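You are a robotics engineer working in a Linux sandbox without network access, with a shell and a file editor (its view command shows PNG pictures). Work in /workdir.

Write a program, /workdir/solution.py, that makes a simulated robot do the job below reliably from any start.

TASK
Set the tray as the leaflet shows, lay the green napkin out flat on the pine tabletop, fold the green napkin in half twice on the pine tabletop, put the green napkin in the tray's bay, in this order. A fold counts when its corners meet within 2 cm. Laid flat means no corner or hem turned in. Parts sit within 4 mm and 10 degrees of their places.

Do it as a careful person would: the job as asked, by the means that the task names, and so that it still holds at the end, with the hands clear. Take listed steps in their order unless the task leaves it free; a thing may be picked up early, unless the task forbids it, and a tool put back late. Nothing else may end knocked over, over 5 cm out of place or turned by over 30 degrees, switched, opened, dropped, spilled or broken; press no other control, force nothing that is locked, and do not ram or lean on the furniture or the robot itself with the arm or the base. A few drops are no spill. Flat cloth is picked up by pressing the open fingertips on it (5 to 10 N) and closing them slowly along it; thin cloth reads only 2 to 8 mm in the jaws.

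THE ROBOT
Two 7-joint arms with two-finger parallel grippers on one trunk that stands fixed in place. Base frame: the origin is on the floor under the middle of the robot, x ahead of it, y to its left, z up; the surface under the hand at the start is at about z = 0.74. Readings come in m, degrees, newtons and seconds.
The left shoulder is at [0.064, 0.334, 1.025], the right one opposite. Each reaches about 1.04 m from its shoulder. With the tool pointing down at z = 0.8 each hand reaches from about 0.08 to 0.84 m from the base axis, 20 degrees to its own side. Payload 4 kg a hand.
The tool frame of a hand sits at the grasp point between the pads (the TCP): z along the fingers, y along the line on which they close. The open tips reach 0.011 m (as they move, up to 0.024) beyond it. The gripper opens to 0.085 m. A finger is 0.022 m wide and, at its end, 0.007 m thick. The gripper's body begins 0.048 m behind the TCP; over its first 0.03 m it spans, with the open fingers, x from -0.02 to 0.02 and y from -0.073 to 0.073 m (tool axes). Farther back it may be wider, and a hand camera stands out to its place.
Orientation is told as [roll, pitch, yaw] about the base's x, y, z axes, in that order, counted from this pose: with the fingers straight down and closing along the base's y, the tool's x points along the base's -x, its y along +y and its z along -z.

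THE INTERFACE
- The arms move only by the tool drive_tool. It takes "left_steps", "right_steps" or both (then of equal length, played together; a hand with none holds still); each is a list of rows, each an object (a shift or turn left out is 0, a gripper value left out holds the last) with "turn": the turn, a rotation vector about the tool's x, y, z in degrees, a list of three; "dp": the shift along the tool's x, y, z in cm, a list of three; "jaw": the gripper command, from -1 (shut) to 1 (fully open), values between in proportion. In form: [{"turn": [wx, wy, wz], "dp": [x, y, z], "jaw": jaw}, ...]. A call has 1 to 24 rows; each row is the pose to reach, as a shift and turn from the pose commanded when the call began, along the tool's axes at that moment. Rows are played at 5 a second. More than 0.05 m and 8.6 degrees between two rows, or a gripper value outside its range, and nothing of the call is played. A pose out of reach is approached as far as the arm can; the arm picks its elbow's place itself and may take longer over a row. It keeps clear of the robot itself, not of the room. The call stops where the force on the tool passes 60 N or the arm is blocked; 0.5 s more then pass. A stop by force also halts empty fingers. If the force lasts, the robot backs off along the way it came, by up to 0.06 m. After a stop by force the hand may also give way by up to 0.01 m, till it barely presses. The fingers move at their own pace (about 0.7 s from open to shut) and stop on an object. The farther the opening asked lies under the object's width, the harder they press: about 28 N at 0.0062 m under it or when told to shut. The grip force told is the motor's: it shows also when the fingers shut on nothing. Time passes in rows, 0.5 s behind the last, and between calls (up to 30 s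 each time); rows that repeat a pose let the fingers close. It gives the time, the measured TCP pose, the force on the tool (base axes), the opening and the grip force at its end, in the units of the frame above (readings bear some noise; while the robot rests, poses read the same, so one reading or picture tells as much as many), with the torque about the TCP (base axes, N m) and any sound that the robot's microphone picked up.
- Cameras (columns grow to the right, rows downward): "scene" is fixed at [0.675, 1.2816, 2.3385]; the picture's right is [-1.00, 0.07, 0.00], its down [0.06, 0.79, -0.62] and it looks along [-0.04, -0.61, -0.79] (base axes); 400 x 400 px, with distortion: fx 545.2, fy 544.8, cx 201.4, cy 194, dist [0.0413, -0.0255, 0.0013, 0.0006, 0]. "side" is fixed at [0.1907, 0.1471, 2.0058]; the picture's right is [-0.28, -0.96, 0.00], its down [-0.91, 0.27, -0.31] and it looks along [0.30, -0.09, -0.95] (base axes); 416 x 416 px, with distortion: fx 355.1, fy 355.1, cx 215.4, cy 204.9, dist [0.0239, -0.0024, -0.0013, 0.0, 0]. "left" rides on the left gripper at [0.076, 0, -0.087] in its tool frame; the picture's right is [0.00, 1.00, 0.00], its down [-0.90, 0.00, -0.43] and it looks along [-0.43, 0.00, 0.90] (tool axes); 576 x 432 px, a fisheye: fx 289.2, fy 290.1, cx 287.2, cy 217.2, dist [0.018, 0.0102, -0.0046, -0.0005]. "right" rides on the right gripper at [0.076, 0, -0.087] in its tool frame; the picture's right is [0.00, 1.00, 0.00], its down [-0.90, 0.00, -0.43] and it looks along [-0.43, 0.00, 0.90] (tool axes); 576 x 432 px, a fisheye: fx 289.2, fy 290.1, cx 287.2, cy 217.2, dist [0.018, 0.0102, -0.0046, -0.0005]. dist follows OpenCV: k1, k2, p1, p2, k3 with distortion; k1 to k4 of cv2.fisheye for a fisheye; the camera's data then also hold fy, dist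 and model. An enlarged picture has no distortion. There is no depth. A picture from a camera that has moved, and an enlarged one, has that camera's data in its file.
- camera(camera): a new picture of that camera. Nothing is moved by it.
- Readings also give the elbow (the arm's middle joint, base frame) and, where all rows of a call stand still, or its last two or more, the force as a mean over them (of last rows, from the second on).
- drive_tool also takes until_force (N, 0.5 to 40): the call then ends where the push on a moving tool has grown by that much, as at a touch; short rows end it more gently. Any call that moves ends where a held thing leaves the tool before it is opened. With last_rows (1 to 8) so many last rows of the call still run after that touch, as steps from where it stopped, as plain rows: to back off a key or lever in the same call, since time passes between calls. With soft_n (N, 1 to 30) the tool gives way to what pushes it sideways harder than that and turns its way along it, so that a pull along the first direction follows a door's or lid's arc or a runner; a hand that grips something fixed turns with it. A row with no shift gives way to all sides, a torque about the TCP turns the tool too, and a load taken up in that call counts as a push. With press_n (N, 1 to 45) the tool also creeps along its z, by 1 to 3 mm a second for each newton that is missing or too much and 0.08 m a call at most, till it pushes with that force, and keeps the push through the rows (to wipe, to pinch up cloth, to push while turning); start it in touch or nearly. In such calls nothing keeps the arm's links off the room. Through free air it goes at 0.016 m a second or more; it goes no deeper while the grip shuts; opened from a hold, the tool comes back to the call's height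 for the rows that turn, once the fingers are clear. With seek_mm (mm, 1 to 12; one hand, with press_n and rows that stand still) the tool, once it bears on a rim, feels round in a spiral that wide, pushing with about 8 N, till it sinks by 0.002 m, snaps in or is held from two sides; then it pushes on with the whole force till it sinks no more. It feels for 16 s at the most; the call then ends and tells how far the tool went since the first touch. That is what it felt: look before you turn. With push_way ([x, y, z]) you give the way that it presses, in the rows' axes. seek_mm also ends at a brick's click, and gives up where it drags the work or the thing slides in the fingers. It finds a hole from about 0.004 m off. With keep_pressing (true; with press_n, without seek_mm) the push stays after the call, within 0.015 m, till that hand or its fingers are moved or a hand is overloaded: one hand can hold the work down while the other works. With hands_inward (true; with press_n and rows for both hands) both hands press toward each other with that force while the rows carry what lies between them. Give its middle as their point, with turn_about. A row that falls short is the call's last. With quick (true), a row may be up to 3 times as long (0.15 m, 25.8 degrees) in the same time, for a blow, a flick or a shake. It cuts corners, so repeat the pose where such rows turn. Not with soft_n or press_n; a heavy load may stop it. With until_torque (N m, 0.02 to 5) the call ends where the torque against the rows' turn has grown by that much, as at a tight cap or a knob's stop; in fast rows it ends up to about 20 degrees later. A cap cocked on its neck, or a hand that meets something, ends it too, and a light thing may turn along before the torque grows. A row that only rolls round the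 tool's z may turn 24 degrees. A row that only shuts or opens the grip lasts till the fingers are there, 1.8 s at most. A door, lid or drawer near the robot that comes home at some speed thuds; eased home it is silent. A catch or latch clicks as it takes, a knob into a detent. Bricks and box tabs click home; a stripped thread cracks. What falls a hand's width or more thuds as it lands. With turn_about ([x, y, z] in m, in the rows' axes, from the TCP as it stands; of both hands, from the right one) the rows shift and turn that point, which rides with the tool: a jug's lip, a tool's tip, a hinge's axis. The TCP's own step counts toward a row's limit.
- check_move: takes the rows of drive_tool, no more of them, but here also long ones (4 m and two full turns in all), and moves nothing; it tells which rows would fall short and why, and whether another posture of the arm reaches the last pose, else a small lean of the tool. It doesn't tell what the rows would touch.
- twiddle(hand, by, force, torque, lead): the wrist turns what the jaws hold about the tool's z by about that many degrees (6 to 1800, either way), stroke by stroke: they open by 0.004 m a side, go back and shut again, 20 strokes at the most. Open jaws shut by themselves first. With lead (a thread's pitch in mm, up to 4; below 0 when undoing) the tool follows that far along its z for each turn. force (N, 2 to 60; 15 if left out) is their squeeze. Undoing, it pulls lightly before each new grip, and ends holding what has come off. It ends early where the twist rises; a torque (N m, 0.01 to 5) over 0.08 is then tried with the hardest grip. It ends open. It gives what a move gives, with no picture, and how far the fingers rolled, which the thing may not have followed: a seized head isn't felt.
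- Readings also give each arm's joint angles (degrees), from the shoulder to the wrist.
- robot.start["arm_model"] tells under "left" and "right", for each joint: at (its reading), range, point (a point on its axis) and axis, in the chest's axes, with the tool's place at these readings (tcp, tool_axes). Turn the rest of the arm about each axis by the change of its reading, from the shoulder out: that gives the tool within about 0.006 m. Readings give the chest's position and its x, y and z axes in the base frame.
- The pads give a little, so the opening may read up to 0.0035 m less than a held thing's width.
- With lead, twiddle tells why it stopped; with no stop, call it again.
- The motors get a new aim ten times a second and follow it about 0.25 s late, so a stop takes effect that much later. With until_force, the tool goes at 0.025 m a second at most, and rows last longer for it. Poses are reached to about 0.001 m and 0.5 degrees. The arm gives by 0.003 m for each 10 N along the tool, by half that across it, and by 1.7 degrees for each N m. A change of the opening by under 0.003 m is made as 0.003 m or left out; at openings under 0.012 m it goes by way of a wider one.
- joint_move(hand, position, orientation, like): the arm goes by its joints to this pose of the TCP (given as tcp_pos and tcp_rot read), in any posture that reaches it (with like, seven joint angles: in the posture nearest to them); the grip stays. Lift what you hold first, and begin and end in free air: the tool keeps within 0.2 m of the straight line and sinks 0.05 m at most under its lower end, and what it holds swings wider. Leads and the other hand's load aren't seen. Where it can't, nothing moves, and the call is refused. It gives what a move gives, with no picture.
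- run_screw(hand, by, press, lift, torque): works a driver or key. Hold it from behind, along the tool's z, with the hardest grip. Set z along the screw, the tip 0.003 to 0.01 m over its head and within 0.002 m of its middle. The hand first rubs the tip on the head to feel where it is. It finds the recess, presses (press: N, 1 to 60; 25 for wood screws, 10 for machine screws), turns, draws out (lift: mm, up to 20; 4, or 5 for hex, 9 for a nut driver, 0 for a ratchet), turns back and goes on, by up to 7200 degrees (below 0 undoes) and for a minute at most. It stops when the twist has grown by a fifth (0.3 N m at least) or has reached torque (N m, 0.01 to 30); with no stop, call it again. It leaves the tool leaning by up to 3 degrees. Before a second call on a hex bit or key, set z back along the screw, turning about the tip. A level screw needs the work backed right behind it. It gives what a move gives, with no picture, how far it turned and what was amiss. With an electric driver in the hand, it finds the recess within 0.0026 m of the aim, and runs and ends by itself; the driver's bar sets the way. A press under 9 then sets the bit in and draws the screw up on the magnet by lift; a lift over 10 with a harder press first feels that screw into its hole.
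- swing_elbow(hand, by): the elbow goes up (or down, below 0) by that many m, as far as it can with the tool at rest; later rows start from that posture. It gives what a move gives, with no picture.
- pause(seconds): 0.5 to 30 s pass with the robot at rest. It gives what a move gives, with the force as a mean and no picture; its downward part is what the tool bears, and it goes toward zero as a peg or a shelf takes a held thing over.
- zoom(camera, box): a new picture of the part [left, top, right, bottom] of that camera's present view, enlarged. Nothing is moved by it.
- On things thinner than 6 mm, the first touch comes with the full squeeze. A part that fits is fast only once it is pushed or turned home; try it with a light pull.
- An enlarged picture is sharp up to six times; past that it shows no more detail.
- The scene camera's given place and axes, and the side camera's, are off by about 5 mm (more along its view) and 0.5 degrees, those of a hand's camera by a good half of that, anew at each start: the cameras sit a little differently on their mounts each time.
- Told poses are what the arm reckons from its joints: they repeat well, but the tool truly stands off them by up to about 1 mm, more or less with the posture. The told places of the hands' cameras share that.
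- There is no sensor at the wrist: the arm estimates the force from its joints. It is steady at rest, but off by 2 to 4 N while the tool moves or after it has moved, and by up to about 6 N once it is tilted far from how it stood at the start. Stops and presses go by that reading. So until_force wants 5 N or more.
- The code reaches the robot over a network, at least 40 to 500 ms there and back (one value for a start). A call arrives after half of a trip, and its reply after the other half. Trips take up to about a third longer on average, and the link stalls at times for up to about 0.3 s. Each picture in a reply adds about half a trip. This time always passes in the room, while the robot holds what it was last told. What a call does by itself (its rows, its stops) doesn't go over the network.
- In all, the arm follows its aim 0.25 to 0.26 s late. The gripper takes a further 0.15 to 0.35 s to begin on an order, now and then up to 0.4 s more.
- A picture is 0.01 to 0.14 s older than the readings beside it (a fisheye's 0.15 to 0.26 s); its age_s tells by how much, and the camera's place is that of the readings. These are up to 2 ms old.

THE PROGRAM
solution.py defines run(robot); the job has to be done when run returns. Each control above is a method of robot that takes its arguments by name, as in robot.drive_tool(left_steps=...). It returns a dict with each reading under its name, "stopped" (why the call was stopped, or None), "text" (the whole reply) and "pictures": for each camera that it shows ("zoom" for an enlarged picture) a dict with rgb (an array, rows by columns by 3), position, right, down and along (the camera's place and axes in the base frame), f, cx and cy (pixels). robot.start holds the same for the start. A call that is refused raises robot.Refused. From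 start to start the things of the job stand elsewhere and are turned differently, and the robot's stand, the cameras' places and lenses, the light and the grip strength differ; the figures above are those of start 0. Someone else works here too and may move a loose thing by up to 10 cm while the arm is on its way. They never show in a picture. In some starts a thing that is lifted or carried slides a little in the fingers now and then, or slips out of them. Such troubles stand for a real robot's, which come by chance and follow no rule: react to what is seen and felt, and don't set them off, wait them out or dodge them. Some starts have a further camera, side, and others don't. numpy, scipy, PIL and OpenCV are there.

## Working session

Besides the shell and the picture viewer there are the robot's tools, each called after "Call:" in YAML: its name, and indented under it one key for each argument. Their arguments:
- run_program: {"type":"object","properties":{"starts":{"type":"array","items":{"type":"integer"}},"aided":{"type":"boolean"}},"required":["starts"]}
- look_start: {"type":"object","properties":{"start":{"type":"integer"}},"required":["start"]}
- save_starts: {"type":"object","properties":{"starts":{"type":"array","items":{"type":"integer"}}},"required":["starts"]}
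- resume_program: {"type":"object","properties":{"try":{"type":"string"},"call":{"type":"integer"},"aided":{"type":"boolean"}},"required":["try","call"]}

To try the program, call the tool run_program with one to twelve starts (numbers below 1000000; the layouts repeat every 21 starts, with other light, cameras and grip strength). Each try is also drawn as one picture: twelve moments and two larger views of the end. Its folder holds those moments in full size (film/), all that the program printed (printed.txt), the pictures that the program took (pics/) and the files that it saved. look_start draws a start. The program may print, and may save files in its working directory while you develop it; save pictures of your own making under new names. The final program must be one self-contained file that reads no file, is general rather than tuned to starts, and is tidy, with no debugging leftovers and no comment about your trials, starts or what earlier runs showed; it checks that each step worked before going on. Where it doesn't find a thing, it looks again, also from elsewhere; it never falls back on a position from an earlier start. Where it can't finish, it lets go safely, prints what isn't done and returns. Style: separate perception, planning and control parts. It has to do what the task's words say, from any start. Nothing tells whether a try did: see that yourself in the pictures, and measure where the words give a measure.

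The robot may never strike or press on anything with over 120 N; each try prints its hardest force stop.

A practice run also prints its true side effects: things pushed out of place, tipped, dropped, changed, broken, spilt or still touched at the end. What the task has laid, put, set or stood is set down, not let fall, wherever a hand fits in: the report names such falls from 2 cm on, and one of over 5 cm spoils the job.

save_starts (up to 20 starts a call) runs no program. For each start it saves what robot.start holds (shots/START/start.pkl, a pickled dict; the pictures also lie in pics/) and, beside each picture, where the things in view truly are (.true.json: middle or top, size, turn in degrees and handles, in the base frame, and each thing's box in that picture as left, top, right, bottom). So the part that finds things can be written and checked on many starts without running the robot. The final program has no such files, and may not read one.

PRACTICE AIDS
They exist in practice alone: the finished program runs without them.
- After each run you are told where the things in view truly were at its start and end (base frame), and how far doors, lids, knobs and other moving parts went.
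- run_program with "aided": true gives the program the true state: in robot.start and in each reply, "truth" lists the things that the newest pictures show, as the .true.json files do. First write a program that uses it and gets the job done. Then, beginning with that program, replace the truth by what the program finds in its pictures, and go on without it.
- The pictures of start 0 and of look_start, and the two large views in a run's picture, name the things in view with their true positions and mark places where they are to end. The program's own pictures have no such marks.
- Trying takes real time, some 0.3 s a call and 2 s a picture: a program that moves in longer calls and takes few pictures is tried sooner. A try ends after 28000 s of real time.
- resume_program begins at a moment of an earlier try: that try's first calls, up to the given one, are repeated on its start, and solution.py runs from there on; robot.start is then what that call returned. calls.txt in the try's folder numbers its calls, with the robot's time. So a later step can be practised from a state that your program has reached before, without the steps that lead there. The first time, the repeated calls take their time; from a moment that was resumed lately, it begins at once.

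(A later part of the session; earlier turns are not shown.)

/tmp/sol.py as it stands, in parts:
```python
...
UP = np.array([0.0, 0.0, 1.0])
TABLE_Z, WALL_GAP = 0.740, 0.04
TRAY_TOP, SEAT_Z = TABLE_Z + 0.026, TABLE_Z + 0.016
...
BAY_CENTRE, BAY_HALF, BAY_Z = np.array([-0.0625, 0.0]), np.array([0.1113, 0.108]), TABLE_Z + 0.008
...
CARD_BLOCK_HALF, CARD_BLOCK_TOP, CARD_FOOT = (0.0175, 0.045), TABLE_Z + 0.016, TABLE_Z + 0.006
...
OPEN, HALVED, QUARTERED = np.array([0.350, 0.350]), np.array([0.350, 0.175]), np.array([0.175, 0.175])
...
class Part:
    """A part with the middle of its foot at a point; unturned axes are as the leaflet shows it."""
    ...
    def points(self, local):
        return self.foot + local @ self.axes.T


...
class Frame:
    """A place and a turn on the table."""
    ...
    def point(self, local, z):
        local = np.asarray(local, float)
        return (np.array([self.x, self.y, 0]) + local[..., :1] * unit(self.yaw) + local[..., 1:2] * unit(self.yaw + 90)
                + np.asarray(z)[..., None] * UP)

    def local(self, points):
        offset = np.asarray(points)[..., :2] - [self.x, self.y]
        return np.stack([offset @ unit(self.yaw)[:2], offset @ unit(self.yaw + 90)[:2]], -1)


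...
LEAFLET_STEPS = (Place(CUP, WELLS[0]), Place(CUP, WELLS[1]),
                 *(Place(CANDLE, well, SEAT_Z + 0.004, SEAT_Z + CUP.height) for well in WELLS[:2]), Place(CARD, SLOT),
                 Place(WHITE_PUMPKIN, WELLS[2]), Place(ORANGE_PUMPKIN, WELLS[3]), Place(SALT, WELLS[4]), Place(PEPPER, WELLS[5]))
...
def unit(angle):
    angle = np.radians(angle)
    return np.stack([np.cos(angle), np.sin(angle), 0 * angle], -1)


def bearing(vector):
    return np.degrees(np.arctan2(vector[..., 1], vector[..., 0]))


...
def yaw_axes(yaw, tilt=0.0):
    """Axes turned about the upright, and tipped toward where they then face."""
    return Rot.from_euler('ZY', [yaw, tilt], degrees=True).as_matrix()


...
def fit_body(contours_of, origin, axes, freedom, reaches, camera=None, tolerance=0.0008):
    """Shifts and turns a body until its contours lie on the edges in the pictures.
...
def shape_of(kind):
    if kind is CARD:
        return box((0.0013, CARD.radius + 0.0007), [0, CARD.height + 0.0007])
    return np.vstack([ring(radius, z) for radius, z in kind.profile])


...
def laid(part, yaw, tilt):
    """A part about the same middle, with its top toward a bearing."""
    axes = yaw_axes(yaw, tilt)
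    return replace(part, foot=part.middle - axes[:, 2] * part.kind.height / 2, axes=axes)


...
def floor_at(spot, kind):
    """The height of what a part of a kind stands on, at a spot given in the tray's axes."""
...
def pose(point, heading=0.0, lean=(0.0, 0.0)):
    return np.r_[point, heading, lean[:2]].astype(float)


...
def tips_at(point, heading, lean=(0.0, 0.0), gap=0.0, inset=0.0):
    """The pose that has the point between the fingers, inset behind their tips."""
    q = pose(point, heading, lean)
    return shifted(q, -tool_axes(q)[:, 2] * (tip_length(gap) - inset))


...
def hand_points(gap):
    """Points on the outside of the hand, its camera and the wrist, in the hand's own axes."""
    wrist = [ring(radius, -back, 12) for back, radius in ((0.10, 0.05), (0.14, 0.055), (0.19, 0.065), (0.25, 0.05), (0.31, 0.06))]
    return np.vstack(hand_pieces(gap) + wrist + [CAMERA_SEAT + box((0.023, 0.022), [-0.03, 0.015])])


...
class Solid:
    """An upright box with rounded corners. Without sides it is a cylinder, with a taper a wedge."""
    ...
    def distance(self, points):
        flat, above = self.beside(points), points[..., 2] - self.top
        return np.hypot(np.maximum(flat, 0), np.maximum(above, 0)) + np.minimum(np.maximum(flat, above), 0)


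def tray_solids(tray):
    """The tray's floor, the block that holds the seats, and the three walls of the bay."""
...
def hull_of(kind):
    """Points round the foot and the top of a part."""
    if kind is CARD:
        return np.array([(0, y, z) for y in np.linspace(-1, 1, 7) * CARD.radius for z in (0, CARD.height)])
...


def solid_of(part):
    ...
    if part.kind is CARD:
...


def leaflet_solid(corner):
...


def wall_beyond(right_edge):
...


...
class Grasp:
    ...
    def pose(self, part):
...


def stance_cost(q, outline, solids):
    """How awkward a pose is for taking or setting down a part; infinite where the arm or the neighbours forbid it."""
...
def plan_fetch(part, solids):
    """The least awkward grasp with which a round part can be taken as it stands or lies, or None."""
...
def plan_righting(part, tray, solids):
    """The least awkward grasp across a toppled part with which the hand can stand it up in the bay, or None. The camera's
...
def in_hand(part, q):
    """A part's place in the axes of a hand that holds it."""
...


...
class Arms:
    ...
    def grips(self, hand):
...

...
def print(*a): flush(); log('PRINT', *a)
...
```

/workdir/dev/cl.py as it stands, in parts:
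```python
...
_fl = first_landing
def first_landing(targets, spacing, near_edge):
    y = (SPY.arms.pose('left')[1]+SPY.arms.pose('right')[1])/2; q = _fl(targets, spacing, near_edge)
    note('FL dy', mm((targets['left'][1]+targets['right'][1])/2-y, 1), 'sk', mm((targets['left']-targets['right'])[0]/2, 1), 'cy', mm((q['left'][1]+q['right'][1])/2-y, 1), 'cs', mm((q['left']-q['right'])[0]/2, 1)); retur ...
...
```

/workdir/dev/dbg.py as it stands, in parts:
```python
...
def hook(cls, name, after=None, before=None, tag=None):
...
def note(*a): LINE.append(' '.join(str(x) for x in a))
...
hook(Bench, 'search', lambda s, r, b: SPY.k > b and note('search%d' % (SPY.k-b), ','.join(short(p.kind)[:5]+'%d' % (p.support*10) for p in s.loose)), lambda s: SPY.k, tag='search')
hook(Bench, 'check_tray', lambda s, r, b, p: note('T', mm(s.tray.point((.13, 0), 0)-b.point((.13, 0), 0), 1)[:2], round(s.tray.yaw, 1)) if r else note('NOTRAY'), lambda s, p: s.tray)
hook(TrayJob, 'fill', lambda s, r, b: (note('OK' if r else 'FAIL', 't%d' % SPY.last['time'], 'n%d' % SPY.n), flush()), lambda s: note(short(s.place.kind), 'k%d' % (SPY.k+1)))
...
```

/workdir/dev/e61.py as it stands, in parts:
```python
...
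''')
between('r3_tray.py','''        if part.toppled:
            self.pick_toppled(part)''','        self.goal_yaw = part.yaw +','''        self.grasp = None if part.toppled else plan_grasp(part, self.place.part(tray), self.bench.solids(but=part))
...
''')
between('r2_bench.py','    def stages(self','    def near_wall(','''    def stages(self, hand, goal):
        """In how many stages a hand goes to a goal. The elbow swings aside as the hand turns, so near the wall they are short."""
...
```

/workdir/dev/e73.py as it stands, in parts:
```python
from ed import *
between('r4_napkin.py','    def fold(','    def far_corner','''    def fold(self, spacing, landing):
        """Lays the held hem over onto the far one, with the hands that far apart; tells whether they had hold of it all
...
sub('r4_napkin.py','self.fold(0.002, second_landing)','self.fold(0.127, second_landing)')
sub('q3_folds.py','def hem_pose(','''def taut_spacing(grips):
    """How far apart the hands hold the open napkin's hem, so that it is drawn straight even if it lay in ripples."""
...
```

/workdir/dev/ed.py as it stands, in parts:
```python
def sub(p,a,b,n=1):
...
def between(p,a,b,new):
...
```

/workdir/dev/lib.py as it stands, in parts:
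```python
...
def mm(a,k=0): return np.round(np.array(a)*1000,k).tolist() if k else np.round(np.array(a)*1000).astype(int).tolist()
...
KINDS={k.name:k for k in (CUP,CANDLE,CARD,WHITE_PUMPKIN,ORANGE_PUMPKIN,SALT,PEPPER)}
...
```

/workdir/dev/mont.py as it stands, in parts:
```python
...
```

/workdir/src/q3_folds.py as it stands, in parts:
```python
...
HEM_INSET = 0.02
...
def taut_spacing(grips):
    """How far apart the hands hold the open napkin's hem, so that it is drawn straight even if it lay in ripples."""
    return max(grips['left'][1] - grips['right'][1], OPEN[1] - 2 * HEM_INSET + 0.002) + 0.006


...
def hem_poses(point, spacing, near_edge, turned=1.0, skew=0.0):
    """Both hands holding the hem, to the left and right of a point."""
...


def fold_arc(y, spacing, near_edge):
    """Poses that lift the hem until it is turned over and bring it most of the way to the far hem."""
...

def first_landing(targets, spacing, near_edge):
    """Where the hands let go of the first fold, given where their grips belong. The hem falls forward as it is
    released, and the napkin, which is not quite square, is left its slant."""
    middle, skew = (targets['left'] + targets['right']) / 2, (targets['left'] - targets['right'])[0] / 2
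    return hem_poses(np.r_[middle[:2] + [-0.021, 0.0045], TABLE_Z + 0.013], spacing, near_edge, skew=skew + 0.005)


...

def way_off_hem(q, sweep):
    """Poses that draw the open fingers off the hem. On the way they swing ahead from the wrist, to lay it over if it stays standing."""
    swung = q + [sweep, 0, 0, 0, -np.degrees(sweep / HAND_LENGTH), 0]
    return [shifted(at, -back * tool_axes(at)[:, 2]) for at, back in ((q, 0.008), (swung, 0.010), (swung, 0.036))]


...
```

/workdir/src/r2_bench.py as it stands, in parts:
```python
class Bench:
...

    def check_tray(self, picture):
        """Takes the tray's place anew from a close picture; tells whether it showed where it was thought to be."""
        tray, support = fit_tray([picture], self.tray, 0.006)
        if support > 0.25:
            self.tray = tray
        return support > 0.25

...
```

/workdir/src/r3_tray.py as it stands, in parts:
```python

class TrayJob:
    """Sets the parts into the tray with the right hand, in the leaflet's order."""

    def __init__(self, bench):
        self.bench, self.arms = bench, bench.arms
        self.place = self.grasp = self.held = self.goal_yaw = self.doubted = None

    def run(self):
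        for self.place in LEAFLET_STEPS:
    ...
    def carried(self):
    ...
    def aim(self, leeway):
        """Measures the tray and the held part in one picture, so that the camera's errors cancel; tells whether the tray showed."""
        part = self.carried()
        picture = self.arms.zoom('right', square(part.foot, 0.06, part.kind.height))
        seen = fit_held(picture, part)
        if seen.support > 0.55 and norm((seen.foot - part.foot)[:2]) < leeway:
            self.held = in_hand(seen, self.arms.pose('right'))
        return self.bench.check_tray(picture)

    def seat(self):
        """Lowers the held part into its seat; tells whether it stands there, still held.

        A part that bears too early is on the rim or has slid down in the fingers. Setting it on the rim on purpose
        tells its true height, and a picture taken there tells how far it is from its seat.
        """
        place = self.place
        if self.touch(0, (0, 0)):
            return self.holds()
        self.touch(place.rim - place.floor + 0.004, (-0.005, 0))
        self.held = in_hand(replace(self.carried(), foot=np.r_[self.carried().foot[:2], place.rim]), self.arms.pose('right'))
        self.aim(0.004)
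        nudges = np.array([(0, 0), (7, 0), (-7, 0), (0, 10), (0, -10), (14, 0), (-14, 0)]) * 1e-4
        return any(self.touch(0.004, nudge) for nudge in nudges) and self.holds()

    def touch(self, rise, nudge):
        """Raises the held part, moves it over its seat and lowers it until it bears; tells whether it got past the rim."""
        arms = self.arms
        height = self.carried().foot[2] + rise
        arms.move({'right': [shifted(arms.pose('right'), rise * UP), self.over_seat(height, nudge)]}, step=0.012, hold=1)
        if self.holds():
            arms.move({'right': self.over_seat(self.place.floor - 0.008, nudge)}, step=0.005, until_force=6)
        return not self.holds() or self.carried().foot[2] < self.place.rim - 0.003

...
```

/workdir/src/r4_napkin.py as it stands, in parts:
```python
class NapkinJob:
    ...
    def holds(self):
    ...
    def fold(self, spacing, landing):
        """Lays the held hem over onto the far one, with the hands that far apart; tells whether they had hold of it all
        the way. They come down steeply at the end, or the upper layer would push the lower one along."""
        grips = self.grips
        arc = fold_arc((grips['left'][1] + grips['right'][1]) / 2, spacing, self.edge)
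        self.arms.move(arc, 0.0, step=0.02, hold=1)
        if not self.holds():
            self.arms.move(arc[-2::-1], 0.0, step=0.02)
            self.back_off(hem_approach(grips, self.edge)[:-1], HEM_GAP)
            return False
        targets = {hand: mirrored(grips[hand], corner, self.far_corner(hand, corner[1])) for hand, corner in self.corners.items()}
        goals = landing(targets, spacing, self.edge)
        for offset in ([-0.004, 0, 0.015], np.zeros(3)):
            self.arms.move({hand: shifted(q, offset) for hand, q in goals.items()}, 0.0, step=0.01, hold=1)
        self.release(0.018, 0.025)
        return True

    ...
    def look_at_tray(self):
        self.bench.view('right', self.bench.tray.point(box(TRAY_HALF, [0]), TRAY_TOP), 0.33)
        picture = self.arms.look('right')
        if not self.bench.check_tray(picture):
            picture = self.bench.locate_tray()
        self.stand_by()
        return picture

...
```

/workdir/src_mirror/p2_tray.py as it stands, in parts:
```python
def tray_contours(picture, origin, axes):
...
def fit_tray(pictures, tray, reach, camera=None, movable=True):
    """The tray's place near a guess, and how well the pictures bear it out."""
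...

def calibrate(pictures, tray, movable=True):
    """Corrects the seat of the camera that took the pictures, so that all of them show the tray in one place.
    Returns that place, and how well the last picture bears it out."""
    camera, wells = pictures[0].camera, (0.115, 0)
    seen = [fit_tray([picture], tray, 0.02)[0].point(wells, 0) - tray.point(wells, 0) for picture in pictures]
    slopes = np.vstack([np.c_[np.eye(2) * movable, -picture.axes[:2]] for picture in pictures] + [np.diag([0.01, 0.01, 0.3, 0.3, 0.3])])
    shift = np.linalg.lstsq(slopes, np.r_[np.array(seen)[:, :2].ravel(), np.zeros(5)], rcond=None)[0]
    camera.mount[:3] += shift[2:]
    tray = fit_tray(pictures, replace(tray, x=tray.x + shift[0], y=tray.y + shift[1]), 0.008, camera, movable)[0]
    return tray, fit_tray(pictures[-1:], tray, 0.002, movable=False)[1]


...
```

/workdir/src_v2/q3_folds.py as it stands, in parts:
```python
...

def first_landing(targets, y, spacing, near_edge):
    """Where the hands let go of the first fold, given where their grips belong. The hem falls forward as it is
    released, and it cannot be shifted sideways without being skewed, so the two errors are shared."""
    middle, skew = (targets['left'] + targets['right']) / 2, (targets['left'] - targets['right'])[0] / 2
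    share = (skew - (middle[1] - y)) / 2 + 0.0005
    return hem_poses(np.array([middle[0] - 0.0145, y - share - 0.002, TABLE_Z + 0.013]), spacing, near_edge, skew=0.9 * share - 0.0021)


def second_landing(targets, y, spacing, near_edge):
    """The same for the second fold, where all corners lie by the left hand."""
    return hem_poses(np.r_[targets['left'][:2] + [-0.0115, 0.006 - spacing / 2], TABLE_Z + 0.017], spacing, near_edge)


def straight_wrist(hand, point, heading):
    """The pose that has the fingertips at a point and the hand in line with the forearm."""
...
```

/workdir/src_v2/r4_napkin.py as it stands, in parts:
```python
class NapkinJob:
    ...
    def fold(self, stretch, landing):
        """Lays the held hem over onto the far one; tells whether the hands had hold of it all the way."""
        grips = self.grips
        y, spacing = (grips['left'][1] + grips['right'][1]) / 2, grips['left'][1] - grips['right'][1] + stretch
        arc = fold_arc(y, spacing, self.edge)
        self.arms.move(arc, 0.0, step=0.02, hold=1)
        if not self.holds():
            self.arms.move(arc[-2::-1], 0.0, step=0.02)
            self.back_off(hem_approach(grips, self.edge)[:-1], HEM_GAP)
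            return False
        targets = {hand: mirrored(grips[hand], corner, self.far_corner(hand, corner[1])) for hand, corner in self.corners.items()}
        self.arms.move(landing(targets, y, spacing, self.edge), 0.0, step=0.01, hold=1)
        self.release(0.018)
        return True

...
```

```bash
cd /workdir; cp -r src src_v3; cd dev; python - <<'E'
from ed import *
sub('q3_folds.py','''    """How far apart the hands hold the open napkin's hem, so that it is drawn straight even if it lay in ripples."""
    return max(grips['left'][1] - grips['right'][1], OPEN[1] - 2 * HEM_INSET + 0.002) + 0.006
''','''    """How far apart the hands hold the open napkin's hem: straight even if it lay in ripples, but not so taut that it slides."""
    return max(grips['left'][1] - grips['right'][1] + 0.002, OPEN[1] - 2 * HEM_INSET)
''')
between('q3_folds.py','def first_landing','def way_off_hem','''def first_landing(targets, y, spacing, near_edge):
    """Where the hands, whose middle is at y, let go of the first fold, given where their grips belong. The hem falls forward
    as it is released. If the napkin lies out of square, that is shared between an offset and a slant of the hem."""
    middle, skew = (targets['left'] + targets['right']) / 2, (targets['left'] - targets['right'])[0] / 2
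    share = -0.38 * (middle[1] - y + skew)
    return hem_poses(np.r_[middle[:2] + [-0.021, share], TABLE_Z + 0.013], spacing, near_edge, skew=skew + share)


def second_landing(targets, _, spacing, near_edge):
    """The same for the second fold, where all corners lie by the left hand."""
    return hem_poses(np.r_[targets['left'][:2] + [-0.016, 0.0035 - spacing / 2], TABLE_Z + 0.017], spacing, near_edge)


''')
sub('r4_napkin.py','''        arc = fold_arc((grips['left'][1] + grips['right'][1]) / 2, spacing, self.edge)
''','''        y = (grips['left'][1] + grips['right'][1]) / 2
        arc = fold_arc(y, spacing, self.edge)
''')
sub('r4_napkin.py','landing(targets, spacing, self.edge)','landing(targets, y, spacing, self.edge)')
sub('p2_tray.py','''def calibrate(''','''def refit_tray(picture, tray, spot):
    """The same from one close picture, and true to the line of sight to a spot on the tray. Its height is left free,
    or a slight error of scale would pull the fit to one side."""
    fits = [fit_body(lambda *place: tray_contours(picture, *place), tray.point((0, 0), TABLE_Z + rise), yaw_axes(tray.yaw),
                     np.array([0.02, 0.02, 0.004, 0, 0, 5]), np.r_[np.geomspace(0.006, 0.002, 5), 0.0015, 0.0015])
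            for rise in (-0.001, 0.003)]
    origin, axes, support = max(fits, key=lambda fit: fit[2])
    sight = tray.point(spot[:2], TRAY_TOP) - picture.position
    return Frame(*(origin + sight * (TABLE_Z - origin[2]) / sight[2])[:2], bearing(axes[:, 0])), support


def calibrate(''')
sub('r2_bench.py','''    def check_tray(self, picture):
        """Takes the tray's place anew from a close picture; tells whether it showed where it was thought to be."""
        tray, support = fit_tray([picture], self.tray, 0.006)
''','''    def check_tray(self, picture, spot):
        """Takes the tray's place anew from a close picture of a spot on it; tells whether it showed where it was thought to be."""
        tray, support = refit_tray(picture, self.tray, spot)
''')
sub('r3_tray.py','return self.bench.check_tray(picture)','return self.bench.check_tray(picture, self.place.spot)')
sub('r3_tray.py','        self.bench.check_tray(picture)\n','        self.bench.check_tray(picture, place.spot)\n')
sub('r4_napkin.py','self.bench.check_tray(picture)','self.bench.check_tray(picture, BAY_CENTRE)')
between('r3_tray.py','        place = self.place\n        if self.touch(0, (0, 0)):','    def touch(','''        place = self.place
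        if self.touch(0, (0, 0)):
            return self.holds()
        for rise, nudges in ((place.rim - place.floor, NEAR_NUDGES), (0, FAR_NUDGES)):
            self.touch(rise + 0.004, (-0.005, 0))
            self.held = in_hand(replace(self.carried(), foot=np.r_[self.carried().foot[:2], place.rim]), self.arms.pose('right'))
            self.aim(0.004)
            if any(self.touch(0.004, nudge) for nudge in nudges):
                return self.holds()
        return False

''')
sub('r3_tray.py','''class TrayJob:''','''NEAR_NUDGES = np.array([(0, 0), (7, 0), (-7, 0), (0, 10), (0, -10), (14, 0), (-14, 0)]) * 1e-4
FAR_NUDGES = np.array([(0, 0), *product((0, 7, -7, 14, -14), (15, -15)), (21, 0), (-21, 0)]) * 1e-4


class TrayJob:''')
import re
s=open('dbg.py').read()
s=s.replace("hook(Bench, 'check_tray', lambda s, r, b, p: note(","hook(Bench, 'check_tray', lambda s, r, b, p, sp: note(").replace("lambda s, p: s.tray)","lambda s, p, sp: s.tray)")
open('dbg.py','w').write(s)
s=open('cl.py').read()
s=s.replace("def first_landing(targets, spacing, near_edge):","def first_landing(targets, y0, spacing, near_edge):").replace("_fl(targets, spacing, near_edge)","_fl(targets, y0, spacing, near_edge)")
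open('cl.py','w').write(s)
E
cat ed.py; cat notray.py; grep -n "check_tray" ../src/*.py *.py | cut -c1-140
```

```text
def sub(p,a,b,n=1):
    p='/workdir/src/'+p; s=open(p).read(); assert a in s,(p,a); open(p,'w').write(s.replace(a,b,n))
def between(p,a,b,new):
    p='/workdir/src/'+p; s=open(p).read(); i=s.index(a); j=s.index(b,i) if b else len(s); open(p,'w').write(s[:i]+new+s[j:])
TrayJob.run = lambda s: s.bench.filled.extend(LEAFLET_STEPS)
../src/r2_bench.py:98:    def check_tray(self, picture, spot):
../src/r3_tray.py:190:        return self.bench.check_tray(picture, self.place.spot)
../src/r3_tray.py:230:        self.bench.check_tray(picture, place.spot)
../src/r4_napkin.py:209:        if not self.bench.check_tray(picture, BAY_CENTRE):
dbg.py:54:hook(Bench, 'check_tray', lambda s, r, b, p, sp: note('T', mm(s.tray.point((.13, 0), 0)-b.point((.13, 0), 0), 1)[:2], round(s.tray
mock.py:35:Bench.get_bearings=gb; Bench.check_tray=lambda s,p:True
solution_v2.py:1443:    def check_tray(self, picture):
solution_v2.py:1675:        return self.bench.check_tray(picture)
solution_v2.py:1713:        self.bench.check_tray(picture)
solution_v2.py:1923:        if not self.bench.check_tray(picture):
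```

```bash
cd /workdir/dev; python - <<'E'
from ed import *
between('r3_tray.py','        place = self.place\n        if self.touch(0, (0, 0)):','    def touch(','''        seated = self.touch(0, (0, 0))
        for rise, nudges in ((self.place.rim - self.place.floor, NEAR_NUDGES), (0, FAR_NUDGES)):
            seated = seated or self.touch(rise + 0.004, (-0.005, 0)) or self.feel(nudges)
        return seated and self.holds()

    def feel(self, nudges):
        """Takes aim with the held part on the rim, and tries the spots round that; tells whether it got past the rim."""
        self.held = in_hand(replace(self.carried(), foot=np.r_[self.carried().foot[:2], self.place.rim]), self.arms.pose('right'))
        self.aim(0.004)
        return any(self.touch(0.004, nudge) for nudge in nudges)

''')
E
sed -i 's/Bench.check_tray=lambda s,p:True/Bench.check_tray=lambda s,p,sp:True/' mock.py; cat mock.py; ls -t t*.py e*.py | head -30 | tr '\n' ' '; grep -l plan_righting *.py; grep -h "LOST" ../runs/03[3-7]*/log.txt ../runs/04[3-9]*/log.txt | grep -o "^[a-z]* \|LOST.*tilt'[^]]*\]\|LOST at[^T]*" | tr '\n' ' ' | cut -c1-2500
```

```text
import sys, glob, pickle, os, inspect
os.chdir('/tmp')
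src=''.join(open(f).read() for f in sorted(glob.glob('/workdir/src/[pqr]*.py')))+''.join(open('/workdir/dev/'+f).read() for f in sys.argv[1:])
open('/tmp/sol.py','w').write(src); exec(compile(src,'/tmp/sol.py','exec'))
class Mock:
    class Refused(Exception): pass
    def __init__(s): s.start=pickle.load(open(sorted(glob.glob('/workdir/shots/*/start.pkl'))[0],'rb')); s.r=dict(s.start,stopped=None); s.start['stopped']=None
    def set(s,h,p,A):
        s.r=dict(s.r); s.r[h+'_tcp_pos']=list(p); s.r[h+'_tcp_rot']=list(Rot.from_matrix(A*[-1,1,-1]).as_euler('xyz',degrees=True))
    def drive_tool(s,**k):
        for h in HANDS:
            rows=k.get(h+'_steps')
            if not rows: continue
            assert len(rows)<=24
            A=Rot.from_euler('xyz',s.r[h+'_tcp_rot'],degrees=True).as_matrix()*[-1,1,-1]; pp,rr=np.zeros(3),Rot.identity()
            for row in rows:
                p,r=np.array(row['dp'])/100,Rot.from_rotvec(row['turn'],degrees=True)
                assert norm(p-pp)<.05 and np.degrees((rr.inv()*r).magnitude())<8.6,(p-pp,np.degrees((rr.inv()*r).magnitude())); pp,rr=p,r
            s.set(h,s.r[h+'_tcp_pos']+A@pp,A@rr.as_matrix())
            if 'jaw' in rows[-1]: g=(rows[-1]['jaw']+1)/2*.085; s.r[h+'_finger_gap']=max(g,.002); s.r[h+'_grasp_force']=28 if g==0 else 0
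        s.r['time']+=.5+.2*len(rows or k['left_steps']); return s.r
    def joint_move(s,hand,position,orientation,like): s.set(hand,position,Rot.from_euler('xyz',orientation,degrees=True).as_matrix()*[-1,1,-1]); return s.r
    def swing_elbow(s,**k): return s.r
    def camera(s,camera): return dict(s.r,pictures={camera:s.start['pictures'][camera]})
def fake(picture,centre,half,ne,yaw=0):
    L=inspect.currentframe().f_back.f_locals; size=L.get('size',QUARTERED if half>.1 else np.array([.02,.02])); f=Frame(*centre[:2],0)
    if half<.1: f=Frame(centre[0]-.01*L["ahead"],centre[1]-.01*SIDE[L["hand"]],0)
    if not FIRST: FIRST.append(1); f=Frame(centre[0],centre[1]-.05,20)
    c=box(size/2,[0])[:,:2]; o=np.vstack([np.linspace(a,b,300) for a,b in zip(c,np.roll(c,1,0))])
    return Sheet(f,size/2,f.point(o,0)[:,:2])
find_napkin=fake
def gb(s):
    s.tray=Frame(TX,TY,0); s.leaflet=Frame(TX+.2,TY-.09,0); s.near_edge=TX-.225; s.right_edge=TY-.43
    for h in HANDS: s.arms.reseat(h,REST[h])
Bench.get_bearings=gb; Bench.check_tray=lambda s,p,sp:True
if os.path.exists('/tmp/log.txt'): open('/tmp/log.txt','w')
for TX,TY in ((.495,-.22),(.645,-.02),(.595,-.07)):
    FIRST=[]; run(Mock())
sys.stdout.write(open('/tmp/log.txt').read().replace('\0','')[-2500:])
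t93.py t92.py t91.py t90.py t89.py t88.py t87.py t86.py t85.py t84.py t83.py t82.py t81.py t80.py t76.py e73.py t75.py t74.py e72.py t73.py t72.py e71.py t71.py t70.py e70.py t62.py t61.py t60.py e61.py e60.py e60.py
e61.py
solution_v2.py
t47.py
LOST at [-150, -295, 106] [([347, -331, -720], 0), ([33, -241, 20], 0)] FAIL t87 n41 coppcup  LOST at [112, -2, 105] [([347, -331, -720], 0), ([92, -66, 46], 0)] FAIL t112 n55 LOST at [46, -188, 105] [([248, -157, 20], 0), ([26, -244, 20], 0)] FAIL t86 n41 coppcup  LOST at [137, 74, 49] [([140, 73, 36], 0), ([26, -244, 20], 0)] FAIL t117 n56 LOST at [-152, -367, 24] gap 0.0446 [([-139, -244, 20], 0), ([-153, -368, 20], 0)]  thancar  LOST at [141, 0, 24] gap 0.058 [([134, -2, 54], 25)] T [1.3, 0.1] -0.0 seen 0.31 [-2, 2] 0 set [-8, 3, -10, 0, 'tilt', 90] oranpum  LOST at [0, -172, 25] gap 0.0 [([24, -170, 19], 82)] T [-0.3, 0.6] -0.1 seen 0.36 [-1, 1] -7 set [56, 143, 21, 165, 'tilt', 79] oranpum  LOST at [58, -67, 49] gap 0.0 [([-18, -23, 29], 65)] T [-0.2, 0.1] -0.2 seen 0.39 [-1, 1] -67 set [95, 2, 15, -112, 'tilt', 66] saltsha  LOST at [17, -90, 50] gap 0.0 [([68, -167, 16], 90)] T [0.1, 0.2] 0.1 seen 0.31 [0, 1] 0 set [-2, 266, 20, 'tilt', 90] saltsha  LOST at [73, 75, 49] gap 0.0 [([-12, 67, 24], 90)] T [-0.9, 0.2] -0.0 seen 0.0 [-1, 1] 0 set [166, 4, 14, 'tilt', 90] saltsha  LOST at [-62, 50, 32] gap 0.0315 [([-63, 50, 61], 3)] E43  votican  LOST at [64, -179, 25] gap 0.0008 [([260, -140, 34], 0), ([65, -181, 36], 4)]  coppcup  LOST at [249, -154, 27] gap 0.0 [([264, -168, 20], 0), ([138, 72, 36], 0)]  whitpum  LOST at [38, -219, 24] gap 0.0 [([22, -262, 20], 0)]  
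```

```bash
cd /workdir/dev; cat e61.py; echo ----; cat t47.py | head -40; ls ../runs/04[39]*/state_2?.pk ../runs/050*/state_2?.pk | wc -l; python mock.py dbg.py cl.py notray.py | tail -8 | cut -c1-200
```

```text
from ed import *
between('q2_grasps.py','def plan_stand(','def plan_righting(','''def plan_fetch(part, solids):
    """The least awkward grasp with which a round part can be taken as it stands or lies, or None."""
    headings = part.yaw + np.r_[-180, 0, 180] if part.toppled else np.r_[-150:181:10]
    grasps = [Grasp(2 * part.kind.radius, heading, pitch) for heading, pitch in product(headings, (0, -12, 12, -24, 24, -36))]
    outline = hand_points(grasps[0].open_gap)
    costs = [abs(grasp.pitch) / 30 + abs(grasp.heading) / 200 + stance_cost(grasp.pose(part), outline, solids) for grasp in grasps]
    return grasps[np.argmin(costs)] if min(costs) < np.inf else None


def plan_stand(held, start, gap, tray, solids, lying=False):
    """The least awkward pose in which a hand that comes from a start has its part in the bay, and its cost. The part
    is upright there, or else lies crosswise, so that the hand can come at it from either end."""
    kind, outline, yaw = held.kind, hand_points(gap), in_room(held, start).yaw
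    solids = solids + [Solid(Frame(*REST['left'][:2], 0), (0, 0), 0.1, 2)]
    best, least = None, np.inf
    for turn, x, y in product(sorted(np.r_[-180:181:20], key=abs), (0, -0.05, 0.05), (0, -0.05, 0.05)):
        part = Part(kind, tray.point(BAY_CENTRE + [x, y], BAY_Z + lying * (kind.radius - kind.height / 2)), np.eye(3))
        q = pose_for(held, laid(part, yaw + turn, 90 * lying), start[3] + turn)
        cost = abs(turn) / 150 + max(0, q[3]) / 250 + 3 * norm((q - start)[:2]) + 4 * np.hypot(x, y)
        cost += lying * abs(wrap(yaw + turn - 90, 180)) / 30
        if cost < least:
            cost += stance_cost(q, outline, solids)
        if cost < least:
            cost += sum(10 * max(0, arm_strain('right', shifted(way, 0.04 * UP)) - 0.9) for way in np.linspace(start, q, 7))
            if cost < least:
                best, least = q, cost
    return best, least


''')
between('r3_tray.py','''        if part.toppled:
            self.pick_toppled(part)''','        self.goal_yaw = part.yaw +','''        self.grasp = None if part.toppled else plan_grasp(part, self.place.part(tray), self.bench.solids(but=part))
        if self.grasp is None:
            return self.stand_up(part) if part.toppled else self.fetch(part)
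''')
between('r3_tray.py','    def pick_toppled(self','    def recover(self','''    def stand_up(self, part):
        """Stands a toppled part up in the bay, taking it from the side on which a close look shows its top. One that rests
        on its top is taken as if it lay level, and so needs two goes."""
        for lie in ways_to_lie(part):
            level = laid(lie, lie.yaw, min(lie.tilt, 95))
            self.grasp = plan_righting(level, self.bench.tray, self.bench.solids(but=part))
            if self.grasp is None:
                continue
            if top_signs(self.approach(level), lie) > 1 or lie.tilt > 115:
                self.pick(self.renew(part, laid(level, self.grasp.heading, level.tilt)))
                return self.set_aside()
            self.arms.shift(['right'], 0.04 * UP)
        return self.fetch(part)

    def fetch(self, part):
        """Takes a part into the bay as it stands or lies, since the hand has more room there."""
        self.grasp = None if part.kind is CARD else plan_fetch(part, self.bench.solids(but=part))
        if self.grasp is None:
            raise Trouble(f'the hand has no room to take the {part.kind.name}')
        self.approach(part)
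        self.pick(part)
        return self.set_aside(part.toppled)

    def set_aside(self, lying=False):
        """Takes what is held to the bay, where it can be taken afresh; then goes on as recover does."""
        if self.held and self.holds():
            goal, _ = plan_stand(self.held, self.arms.pose('right'), self.grasp.loose_gap, self.bench.tray, self.bench.solids(), lying)
            if goal is not None:
                self.transport(shifted(goal, HEADROOM * UP))
        return self.recover()

''')
between('r2_bench.py','    def stages(self','    def near_wall(','''    def stages(self, hand, goal):
        """In how many stages a hand goes to a goal. The elbow swings aside as the hand turns, so near the wall they are short."""
        roll = abs(posture(hand, goal)[0] - posture(hand, self.arms.pose(hand))[0])[6]
        return 1 + int(0.003 * roll / max(0.06, self.elbow_room(elbow_of(hand, goal))))

''')
between('r2_bench.py','    def near_wall(','    def view(self','''    def elbow_room(self, elbow):
        return np.inf if self.right_edge is None else elbow[1] - ELBOW_ROOM - self.right_edge + WALL_GAP

    def mind_elbow(self, hand):
        self.arms.raise_elbow(hand, 0.02 if self.elbow_room(self.arms.reading[hand + '_elbow']) < 0.075 else 0.07)

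''')
----
from lib import *
import time
tray=Frame(.595,-.12,0); solids=tray_solids(tray)+[leaflet_solid(Frame(*tray.point((.2,-.085),0)[:2],0)),wall_beyond(-.55)]
for loc,z in (((0,-.2),TABLE_Z),((.08,0),TRAY_TOP),((-.06,0),BAY_Z),((.15,-.3),TABLE_Z),((-.15,-.3),TABLE_Z)):
  for kind in (SALT,ORANGE_PUMPKIN):
    s=''; t0=time.time()
    for az in range(-180,180,30):
        p=laid(Part(kind,tray.point(loc,z+kind.radius-kind.height/2),np.eye(3)),az,90 if kind is SALT else 72); g=plan_righting(p,tray,solids)
        if g is None: s+=' ----'; continue
        q,c=plan_stand(in_hand(laid(p,g.heading,p.tilt),g.pose(p)),g.pose(p),g.loose_gap,tray,solids); s+=' %d/%d>%d'%(g.heading,g.pitch,q[3])
    print(loc,kind.name[:6],s,'%.1fs'%((time.time()-t0)/12))
34
second_fold k9 E253 | S [210, 350] 0 [350, 175] rag 0 ov [-35, -35] E184 | S [158, 350] 0 [350, 175] rag 0 ov [17, 17] cnr -17 F 0 0 hem [2.0, 2.0]  cnr 245 J 53 -20 76 E362 | S [160, 350] 0 [175, 175
put_in_bay k15 E215 | S [150, 350] 0 [175, 175] rag 0 ov [-62, -62] E72 E169 | S [70, 350] 0 [175, 175] rag 0 ov [17, 17] cnr -17 F 0 0 hem [2.0, 2.0]  J 53 -20 76 E72 t166 n130
end t 166.9 cpu 5 elbow y -0.249
lay_flat k0 E116 | S [190, 240] 20 [350, 350] rag 0 ov [34, -85] E290 | S [210, 350] 0 [350, 350] rag 0 ov [-35, -35] t16 n17
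first_fold k2 E233 | S [161, 350] 0 [350, 350] rag 0 ov [14, 14] cnr -14 cnr -14 F 0 0 hem [2.0, 2.0]  cnr 245 cnr 245 FL dy 0.0 sk 0.0 cy 0.0 cs 0.0 J 53 -20 76 E389 | S [160, 350] 0 [175, 350] rag 0
second_fold k9 E228 | S [210, 373] 0 [350, 175] rag 0 ov [-35, -35] E171 | S [158, 373] 0 [350, 175] rag 0 ov [17, 17] cnr -17 F 0 0 hem [2.0, 2.0]  cnr 245 J 53 -20 76 E349 | S [160, 373] 0 [175, 175
put_in_bay k15 E196 | S [150, 373] 0 [175, 175] rag 0 ov [-62, -62] E159 | S [70, 373] 0 [175, 175] rag 0 ov [17, 17] cnr -17 F 0 0 hem [2.0, 2.0]  J 53 -20 76 t167 n128
end t 167.50000000000003 cpu 8 elbow y -0.249
```

```bash
cd /workdir/dev; cat > t94.py <<'E'
from lib import *
import time
def load(f):
    s=pickle.load(open(f,'rb')); tray,leaf,block=[x and Frame(*x) for x in s['frames']]
    loose=[Part(KINDS[n],ft,ax,su) for n,ft,ax,su in s['loose']]
    return tray,leaf,block,s['edges'],loose,s['filled']
def solids_of(tray,leaf,block,edges,loose,n):
    S=tray_solids(tray)+[solid_of(p) for p in loose+[pl.part(tray) for pl in LEAFLET_STEPS[:n]]]
    if block: S.append(Solid(block,CARD_BLOCK_HALF,0,CARD_BLOCK_TOP))
    return S+[leaflet_solid(leaf),wall_beyond(edges[1])]
def cases(N,seed=0):
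    rng=np.random.default_rng(seed); F=sorted(glob.glob('/workdir/runs/043_*/state_*.pk')+glob.glob('/workdir/runs/049_*/state_*.pk')+glob.glob('/workdir/runs/050_*/state_*.pk')); out=[]
    while len(out)<N:
        f=F[rng.integers(len(F))]; tray,leaf,block,edges,loose,n=load(f)
        if n>=9 or n==4: continue
        pl=LEAFLET_STEPS[n]; k=pl.kind; c=[p for p in loose if p.kind is k]
        if not c: continue
        part=min(c,key=lambda p:p.foot[0]); loose=[p for p in loose if p is not part]; S=solids_of(tray,leaf,block,edges,loose,n)
        src=tray.local(part.foot); loc=src+(np.array(pl.spot[:2])-src)*rng.uniform()**2+rng.normal(0,.035,2)
        z=floor_at(loc,k); z=TRAY_TOP if z==SEAT_Z else z
        p=laid(Part(k,tray.point(loc,z+k.radius-k.height/2),np.eye(3)),rng.uniform(-180,180),72 if k.grooves else 90)
        h=p.points(shape_of(k) if k.grooves else hull_of(k)); h[:,2]=np.maximum(h[:,2],z+.001)
        if min(s.distance(h).min() for s in S)<0 or p.middle[0]<edges[0]+.01 or p.middle[1]<edges[1]+.01: continue
        out.append((p,tray,S,f,loc))
    return out
if __name__=='__main__':
    res=Counter(); t0=time.time()
    for p,tray,S,f,loc in cases(int(sys.argv[1]),int(sys.argv[2])):
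        g=plan_righting(p,tray,S); r='right' if g else 'fetch' if plan_fetch(p,S) else 'none'; res[r]+=1
        if r=='none':
            d=sorted((round(s.distance(p.middle[None])[0]*1000),i-len(S)) for i,s in enumerate(S))[:3]
            print(p.kind.name[-12:],mm(p.middle),mm(loc),round(p.yaw),d,len(S))
    print(res,round(time.time()-t0))
E
(python t94.py 100 0 > /tmp/o1 &  python t94.py 100 1 > /tmp/o2; wait); cat /tmp/o1 /tmp/o2
```

```text
otive candle [355, -380, 758] [-140, -159] 156 [(44, -13), (45, -16), (56, -14)] 16
otive candle [792, -279, 758] [249, -208] 156 [(11, -8), (67, -3), (86, -9)] 16
otive candle [728, -527, 758] [183, -408] -170 [(62, -1), (147, -3), (169, -10)] 16
epper shaker [589, -106, 782] [94, -86] -93 [(16, -15), (23, -10), (27, -13)] 16
epper shaker [566, -175, 764] [21, -105] -56 [(3, -13), (16, -16), (28, -15)] 16
otive candle [525, -462, 758] [-68, -341] 112 [(39, -8), (95, -6), (130, -1)] 16
ange pumpkin [446, -149, 768] [-49, -78] -38 [(19, -16), (30, -13), (98, -15)] 16
epper shaker [567, -309, 756] [-28, -137] 12 [(22, -13), (23, -16), (80, -15)] 16
epper shaker [447, -321, 764] [-149, -96] 91 [(12, -13), (16, -16), (25, -14)] 16
hite pumpkin [489, -209, 760] [-155, -139] 177 [(24, -13), (26, -16), (30, -14)] 16
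epper shaker [418, -172, 764] [-76, -102] 70 [(6, -13), (16, -16), (98, -14)] 16
ange pumpkin [642, -212, 760] [-3, -141] -163 [(26, -13), (29, -16), (59, -15)] 16
salt shaker [619, -72, 782] [125, -1] 159 [(16, -15), (16, -6), (33, -4)] 16
ange pumpkin [479, -278, 760] [-67, -206] -114 [(21, -10), (63, -11), (91, -13)] 16
otive candle [641, -165, 758] [148, -144] 5 [(29, -15), (29, -13), (31, -16)] 16
copper cup [817, -351, 763] [223, -230] -97 [(57, -3), (74, -9), (118, -2)] 16
hite pumpkin [599, -297, 760] [105, -227] -119 [(23, -11), (29, -3), (112, -16)] 16
otive candle [769, -52, 784] [125, -32] 29 [(18, -14), (21, -4), (36, -15)] 15
hite pumpkin [610, -142, 768] [16, -21] -66 [(19, -16), (32, -15), (87, -13)] 16
ange pumpkin [501, -352, 760] [-95, -230] 136 [(35, -10), (49, -11), (115, -13)] 16
otive candle [835, -218, 758] [291, -149] -29 [(60, -2), (116, -15), (116, -13)] 16
Counter({'right': 68, 'none': 21, 'fetch': 11}) 119
otive candle [608, -33, 784] [114, -13] -10 [(18, -15), (36, -16), (43, -4)] 16
copper cup [794, -195, 763] [250, -125] 167 [(28, -2), (71, -15), (71, -13)] 16
salt shaker [467, -215, 756] [-78, -145] -157 [(30, -13), (31, -16), (61, -11)] 16
copper cup [741, -258, 763] [197, -188] -78 [(23, -3), (39, -9), (75, -15)] 16
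hite pumpkin [516, -307, 760] [-27, -238] 97 [(26, -10), (108, -11), (123, -16)] 16
otive candle [522, -232, 766] [27, -11] -97 [(18, -16), (22, -15), (97, -13)] 16
copper cup [773, -207, 763] [230, -138] -2 [(32, -2), (55, -15), (55, -13)] 16
copper cup [631, -281, 763] [-12, -263] 54 [(36, -9), (45, -8), (97, -11)] 16
salt shaker [520, -358, 756] [-75, -237] -150 [(36, -11), (122, -16), (122, -13)] 16
copper cup [806, -327, 763] [262, -207] 161 [(34, -3), (50, -10), (114, -2)] 16
otive candle [657, -181, 784] [112, -112] -27 [(18, -15), (18, -13), (23, -4)] 16
otive candle [651, -172, 784] [157, -101] -160 [(10, -5), (18, -15), (19, -13)] 16
copper cup [840, -335, 763] [196, -265] -36 [(26, -3), (42, -10), (142, -7)] 16
copper cup [729, -285, 763] [87, -265] -102 [(31, -11), (45, -8), (112, -3)] 16
otive candle [709, -46, 784] [166, 25] -162 [(18, -15), (33, -5), (36, -16)] 16
otive candle [558, -178, 758] [65, -157] 22 [(42, -15), (42, -13), (43, -16)] 16
hite pumpkin [566, -74, 768] [23, -4] -67 [(19, -16), (26, -15), (104, -13)] 16
hite pumpkin [547, -151, 768] [3, -82] 160 [(19, -16), (26, -13), (46, -15)] 16
copper cup [767, -319, 763] [224, -147] -1 [(54, -15), (54, -13), (56, -16)] 16
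otive candle [696, -253, 784] [152, -82] -140 [(-7, -5), (18, -15), (32, -13)] 16
Counter({'right': 70, 'none': 20, 'fetch': 10}) 126
```

```bash
cd /workdir/dev; cat > t95.py <<'E'
from t94 import *
def gpose(p,h,lean,width,at,inset=.007): return tips_at(p.points(at*UP),h,lean,width,inset=inset)
def options(p,S):
    k=p.kind; res={}
    fam={'side':[(o,2*k.radius,a) for o in (-180,0,180) for a in (k.height/2,)],
         'sidegrip':[(o,2*k.radius,a) for o in (-180,0,180) for a in (k.grip,k.height-k.grip)],
         'slew':[(o+s,2*k.radius,k.height/2) for o in (-180,0,180) for s in (-15,15)],
         'end':[(o,k.height,k.height/2) for o in (-270,-90,90,270)],
         'any':[(o,2*k.radius,k.height/2) for o in np.r_[-180:180:20]] if k.grooves else []}
    leans=[np.zeros(3)]+[m*unit(a) for m in (12,24,36) for a in np.r_[0:360:45]]
    for nm,F in fam.items():
        for play in (.011,.007):
            ok=False
            for o,w,a in F:
                out=hand_points(w+play)
                if abs(p.yaw+o)>230: continue
                for l in leans:
                    if stance_cost(gpose(p,p.yaw+o,l,w,a),out,S)<np.inf: ok=True; break
                if ok: break
            if ok: res[nm]=play; break
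    return res
for p,tray,S,f,loc in cases(int(sys.argv[1]),int(sys.argv[2])):
    if plan_fetch(p,S) is None:
        print(p.kind.name[-12:],mm(p.middle),mm(loc),round(p.yaw),options(p,S),flush=True)
E
(python t95.py 100 0 > /tmp/o1 &  python t95.py 100 1 > /tmp/o2; wait); cat /tmp/o1 /tmp/o2 | sed "s/'//g; s/: 0.0/:/g"
```

```text
otive candle [355, -380, 758] [-140, -159] 156 {side:11, sidegrip:11, slew:11, end:11}
otive candle [821, -93, 784] [177, -22] -150 {side:11, sidegrip:11, slew:11}
otive candle [634, -239, 758] [141, -169] 46 {end:11}
otive candle [792, -279, 758] [249, -208] 156 {end:11}
otive candle [728, -527, 758] [183, -408] -170 {side:11, sidegrip:11, slew:11, end:11}
epper shaker [589, -106, 782] [94, -86] -93 {}
epper shaker [566, -175, 764] [21, -105] -56 {end:11}
otive candle [525, -462, 758] [-68, -341] 112 {side:11, sidegrip:11, slew:11, end:11}
ange pumpkin [446, -149, 768] [-49, -78] -38 {side:11, sidegrip:11, slew:11, end:11, any:11}
epper shaker [567, -309, 756] [-28, -137] 12 {end:11}
epper shaker [447, -321, 764] [-149, -96] 91 {end:11}
hite pumpkin [489, -209, 760] [-155, -139] 177 {side:11, sidegrip:11, slew:11, end:11, any:11}
epper shaker [418, -172, 764] [-76, -102] 70 {end:11}
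ange pumpkin [642, -212, 760] [-3, -141] -163 {side:11, sidegrip:11, slew:11, end:11, any:11}
salt shaker [619, -72, 782] [125, -1] 159 {}
ange pumpkin [479, -278, 760] [-67, -206] -114 {end:11, any:11}
otive candle [641, -165, 758] [148, -144] 5 {side:11, sidegrip:11, slew:11, end:11}
copper cup [817, -351, 763] [223, -230] -97 {side:11, sidegrip:11, slew:11, end:11}
hite pumpkin [599, -297, 760] [105, -227] -119 {end:11, any:11}
salt shaker [578, -100, 782] [83, -30] -52 {slew:11, end:07}
otive candle [769, -52, 784] [125, -32] 29 {end:11}
hite pumpkin [610, -142, 768] [16, -21] -66 {side:11, sidegrip:11, slew:11, end:11, any:11}
ange pumpkin [501, -352, 760] [-95, -230] 136 {side:11, sidegrip:11, slew:11, end:11, any:11}
otive candle [835, -218, 758] [291, -149] -29 {side:11, sidegrip:11, slew:11, end:11}
otive candle [608, -33, 784] [114, -13] -10 {side:11, sidegrip:11, slew:11, end:11}
copper cup [794, -195, 763] [250, -125] 167 {end:11}
salt shaker [467, -215, 756] [-78, -145] -157 {side:07, sidegrip:11, slew:11, end:11}
copper cup [741, -258, 763] [197, -188] -78 {end:11}
hite pumpkin [516, -307, 760] [-27, -238] 97 {end:11, any:11}
otive candle [522, -232, 766] [27, -11] -97 {end:11}
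copper cup [773, -207, 763] [230, -138] -2 {end:11}
copper cup [766, -233, 763] [223, -163] -85 {side:11, sidegrip:11, slew:11, end:11}
copper cup [631, -281, 763] [-12, -263] 54 {side:11, sidegrip:11, slew:11, end:11}
salt shaker [520, -358, 756] [-75, -237] -150 {side:11, sidegrip:11, slew:11, end:11}
hite pumpkin [627, -186, 786] [84, -67] -121 {sidegrip:11, slew:11, end:11, any:11}
copper cup [806, -327, 763] [262, -207] 161 {side:11, sidegrip:11, slew:11, end:07}
otive candle [657, -181, 784] [112, -112] -27 {sidegrip:07, end:11}
otive candle [651, -172, 784] [157, -101] -160 {end:11}
copper cup [840, -335, 763] [196, -265] -36 {side:11, sidegrip:11, slew:11, end:11}
copper cup [729, -285, 763] [87, -265] -102 {end:11}
otive candle [709, -46, 784] [166, 25] -162 {side:07, sidegrip:11, slew:11, end:11}
otive candle [558, -178, 758] [65, -157] 22 {side:11, sidegrip:11, slew:11, end:11}
hite pumpkin [566, -74, 768] [23, -4] -67 {sidegrip:11, end:11, any:11}
hite pumpkin [547, -151, 768] [3, -82] 160 {sidegrip:11, end:11, any:11}
copper cup [767, -319, 763] [224, -147] -1 {side:11, sidegrip:11, slew:11, end:11}
otive candle [696, -253, 784] [152, -82] -140 {end:11}
```

```bash
cd /workdir/dev; sed -i 's/                for l in leans:/                for l in [m*unit(p.yaw+o) for m in (0,-12,12,-24,24,-36,36)]:/' t95.py; (python t95.py 100 0 > /tmp/o1 &  python t95.py 100 1 > /tmp/o2; wait); cat /tmp/o1 /tmp/o2 | sed "s/'//g; s/: 0.0/:/g" | grep -v "end:11"; cat /tmp/o1 /tmp/o2 | grep -c end
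```

```text
otive candle [821, -93, 784] [177, -22] -150 {side:11, slew:11}
otive candle [634, -239, 758] [141, -169] 46 {}
epper shaker [589, -106, 782] [94, -86] -93 {}
salt shaker [619, -72, 782] [125, -1] 159 {}
salt shaker [578, -100, 782] [83, -30] -52 {slew:11}
otive candle [769, -52, 784] [125, -32] 29 {}
copper cup [806, -327, 763] [262, -207] 161 {side:07, sidegrip:11, slew:11}
copper cup [729, -285, 763] [87, -265] -102 {}
otive candle [709, -46, 784] [166, 25] -162 {sidegrip:11, slew:07}
37
```

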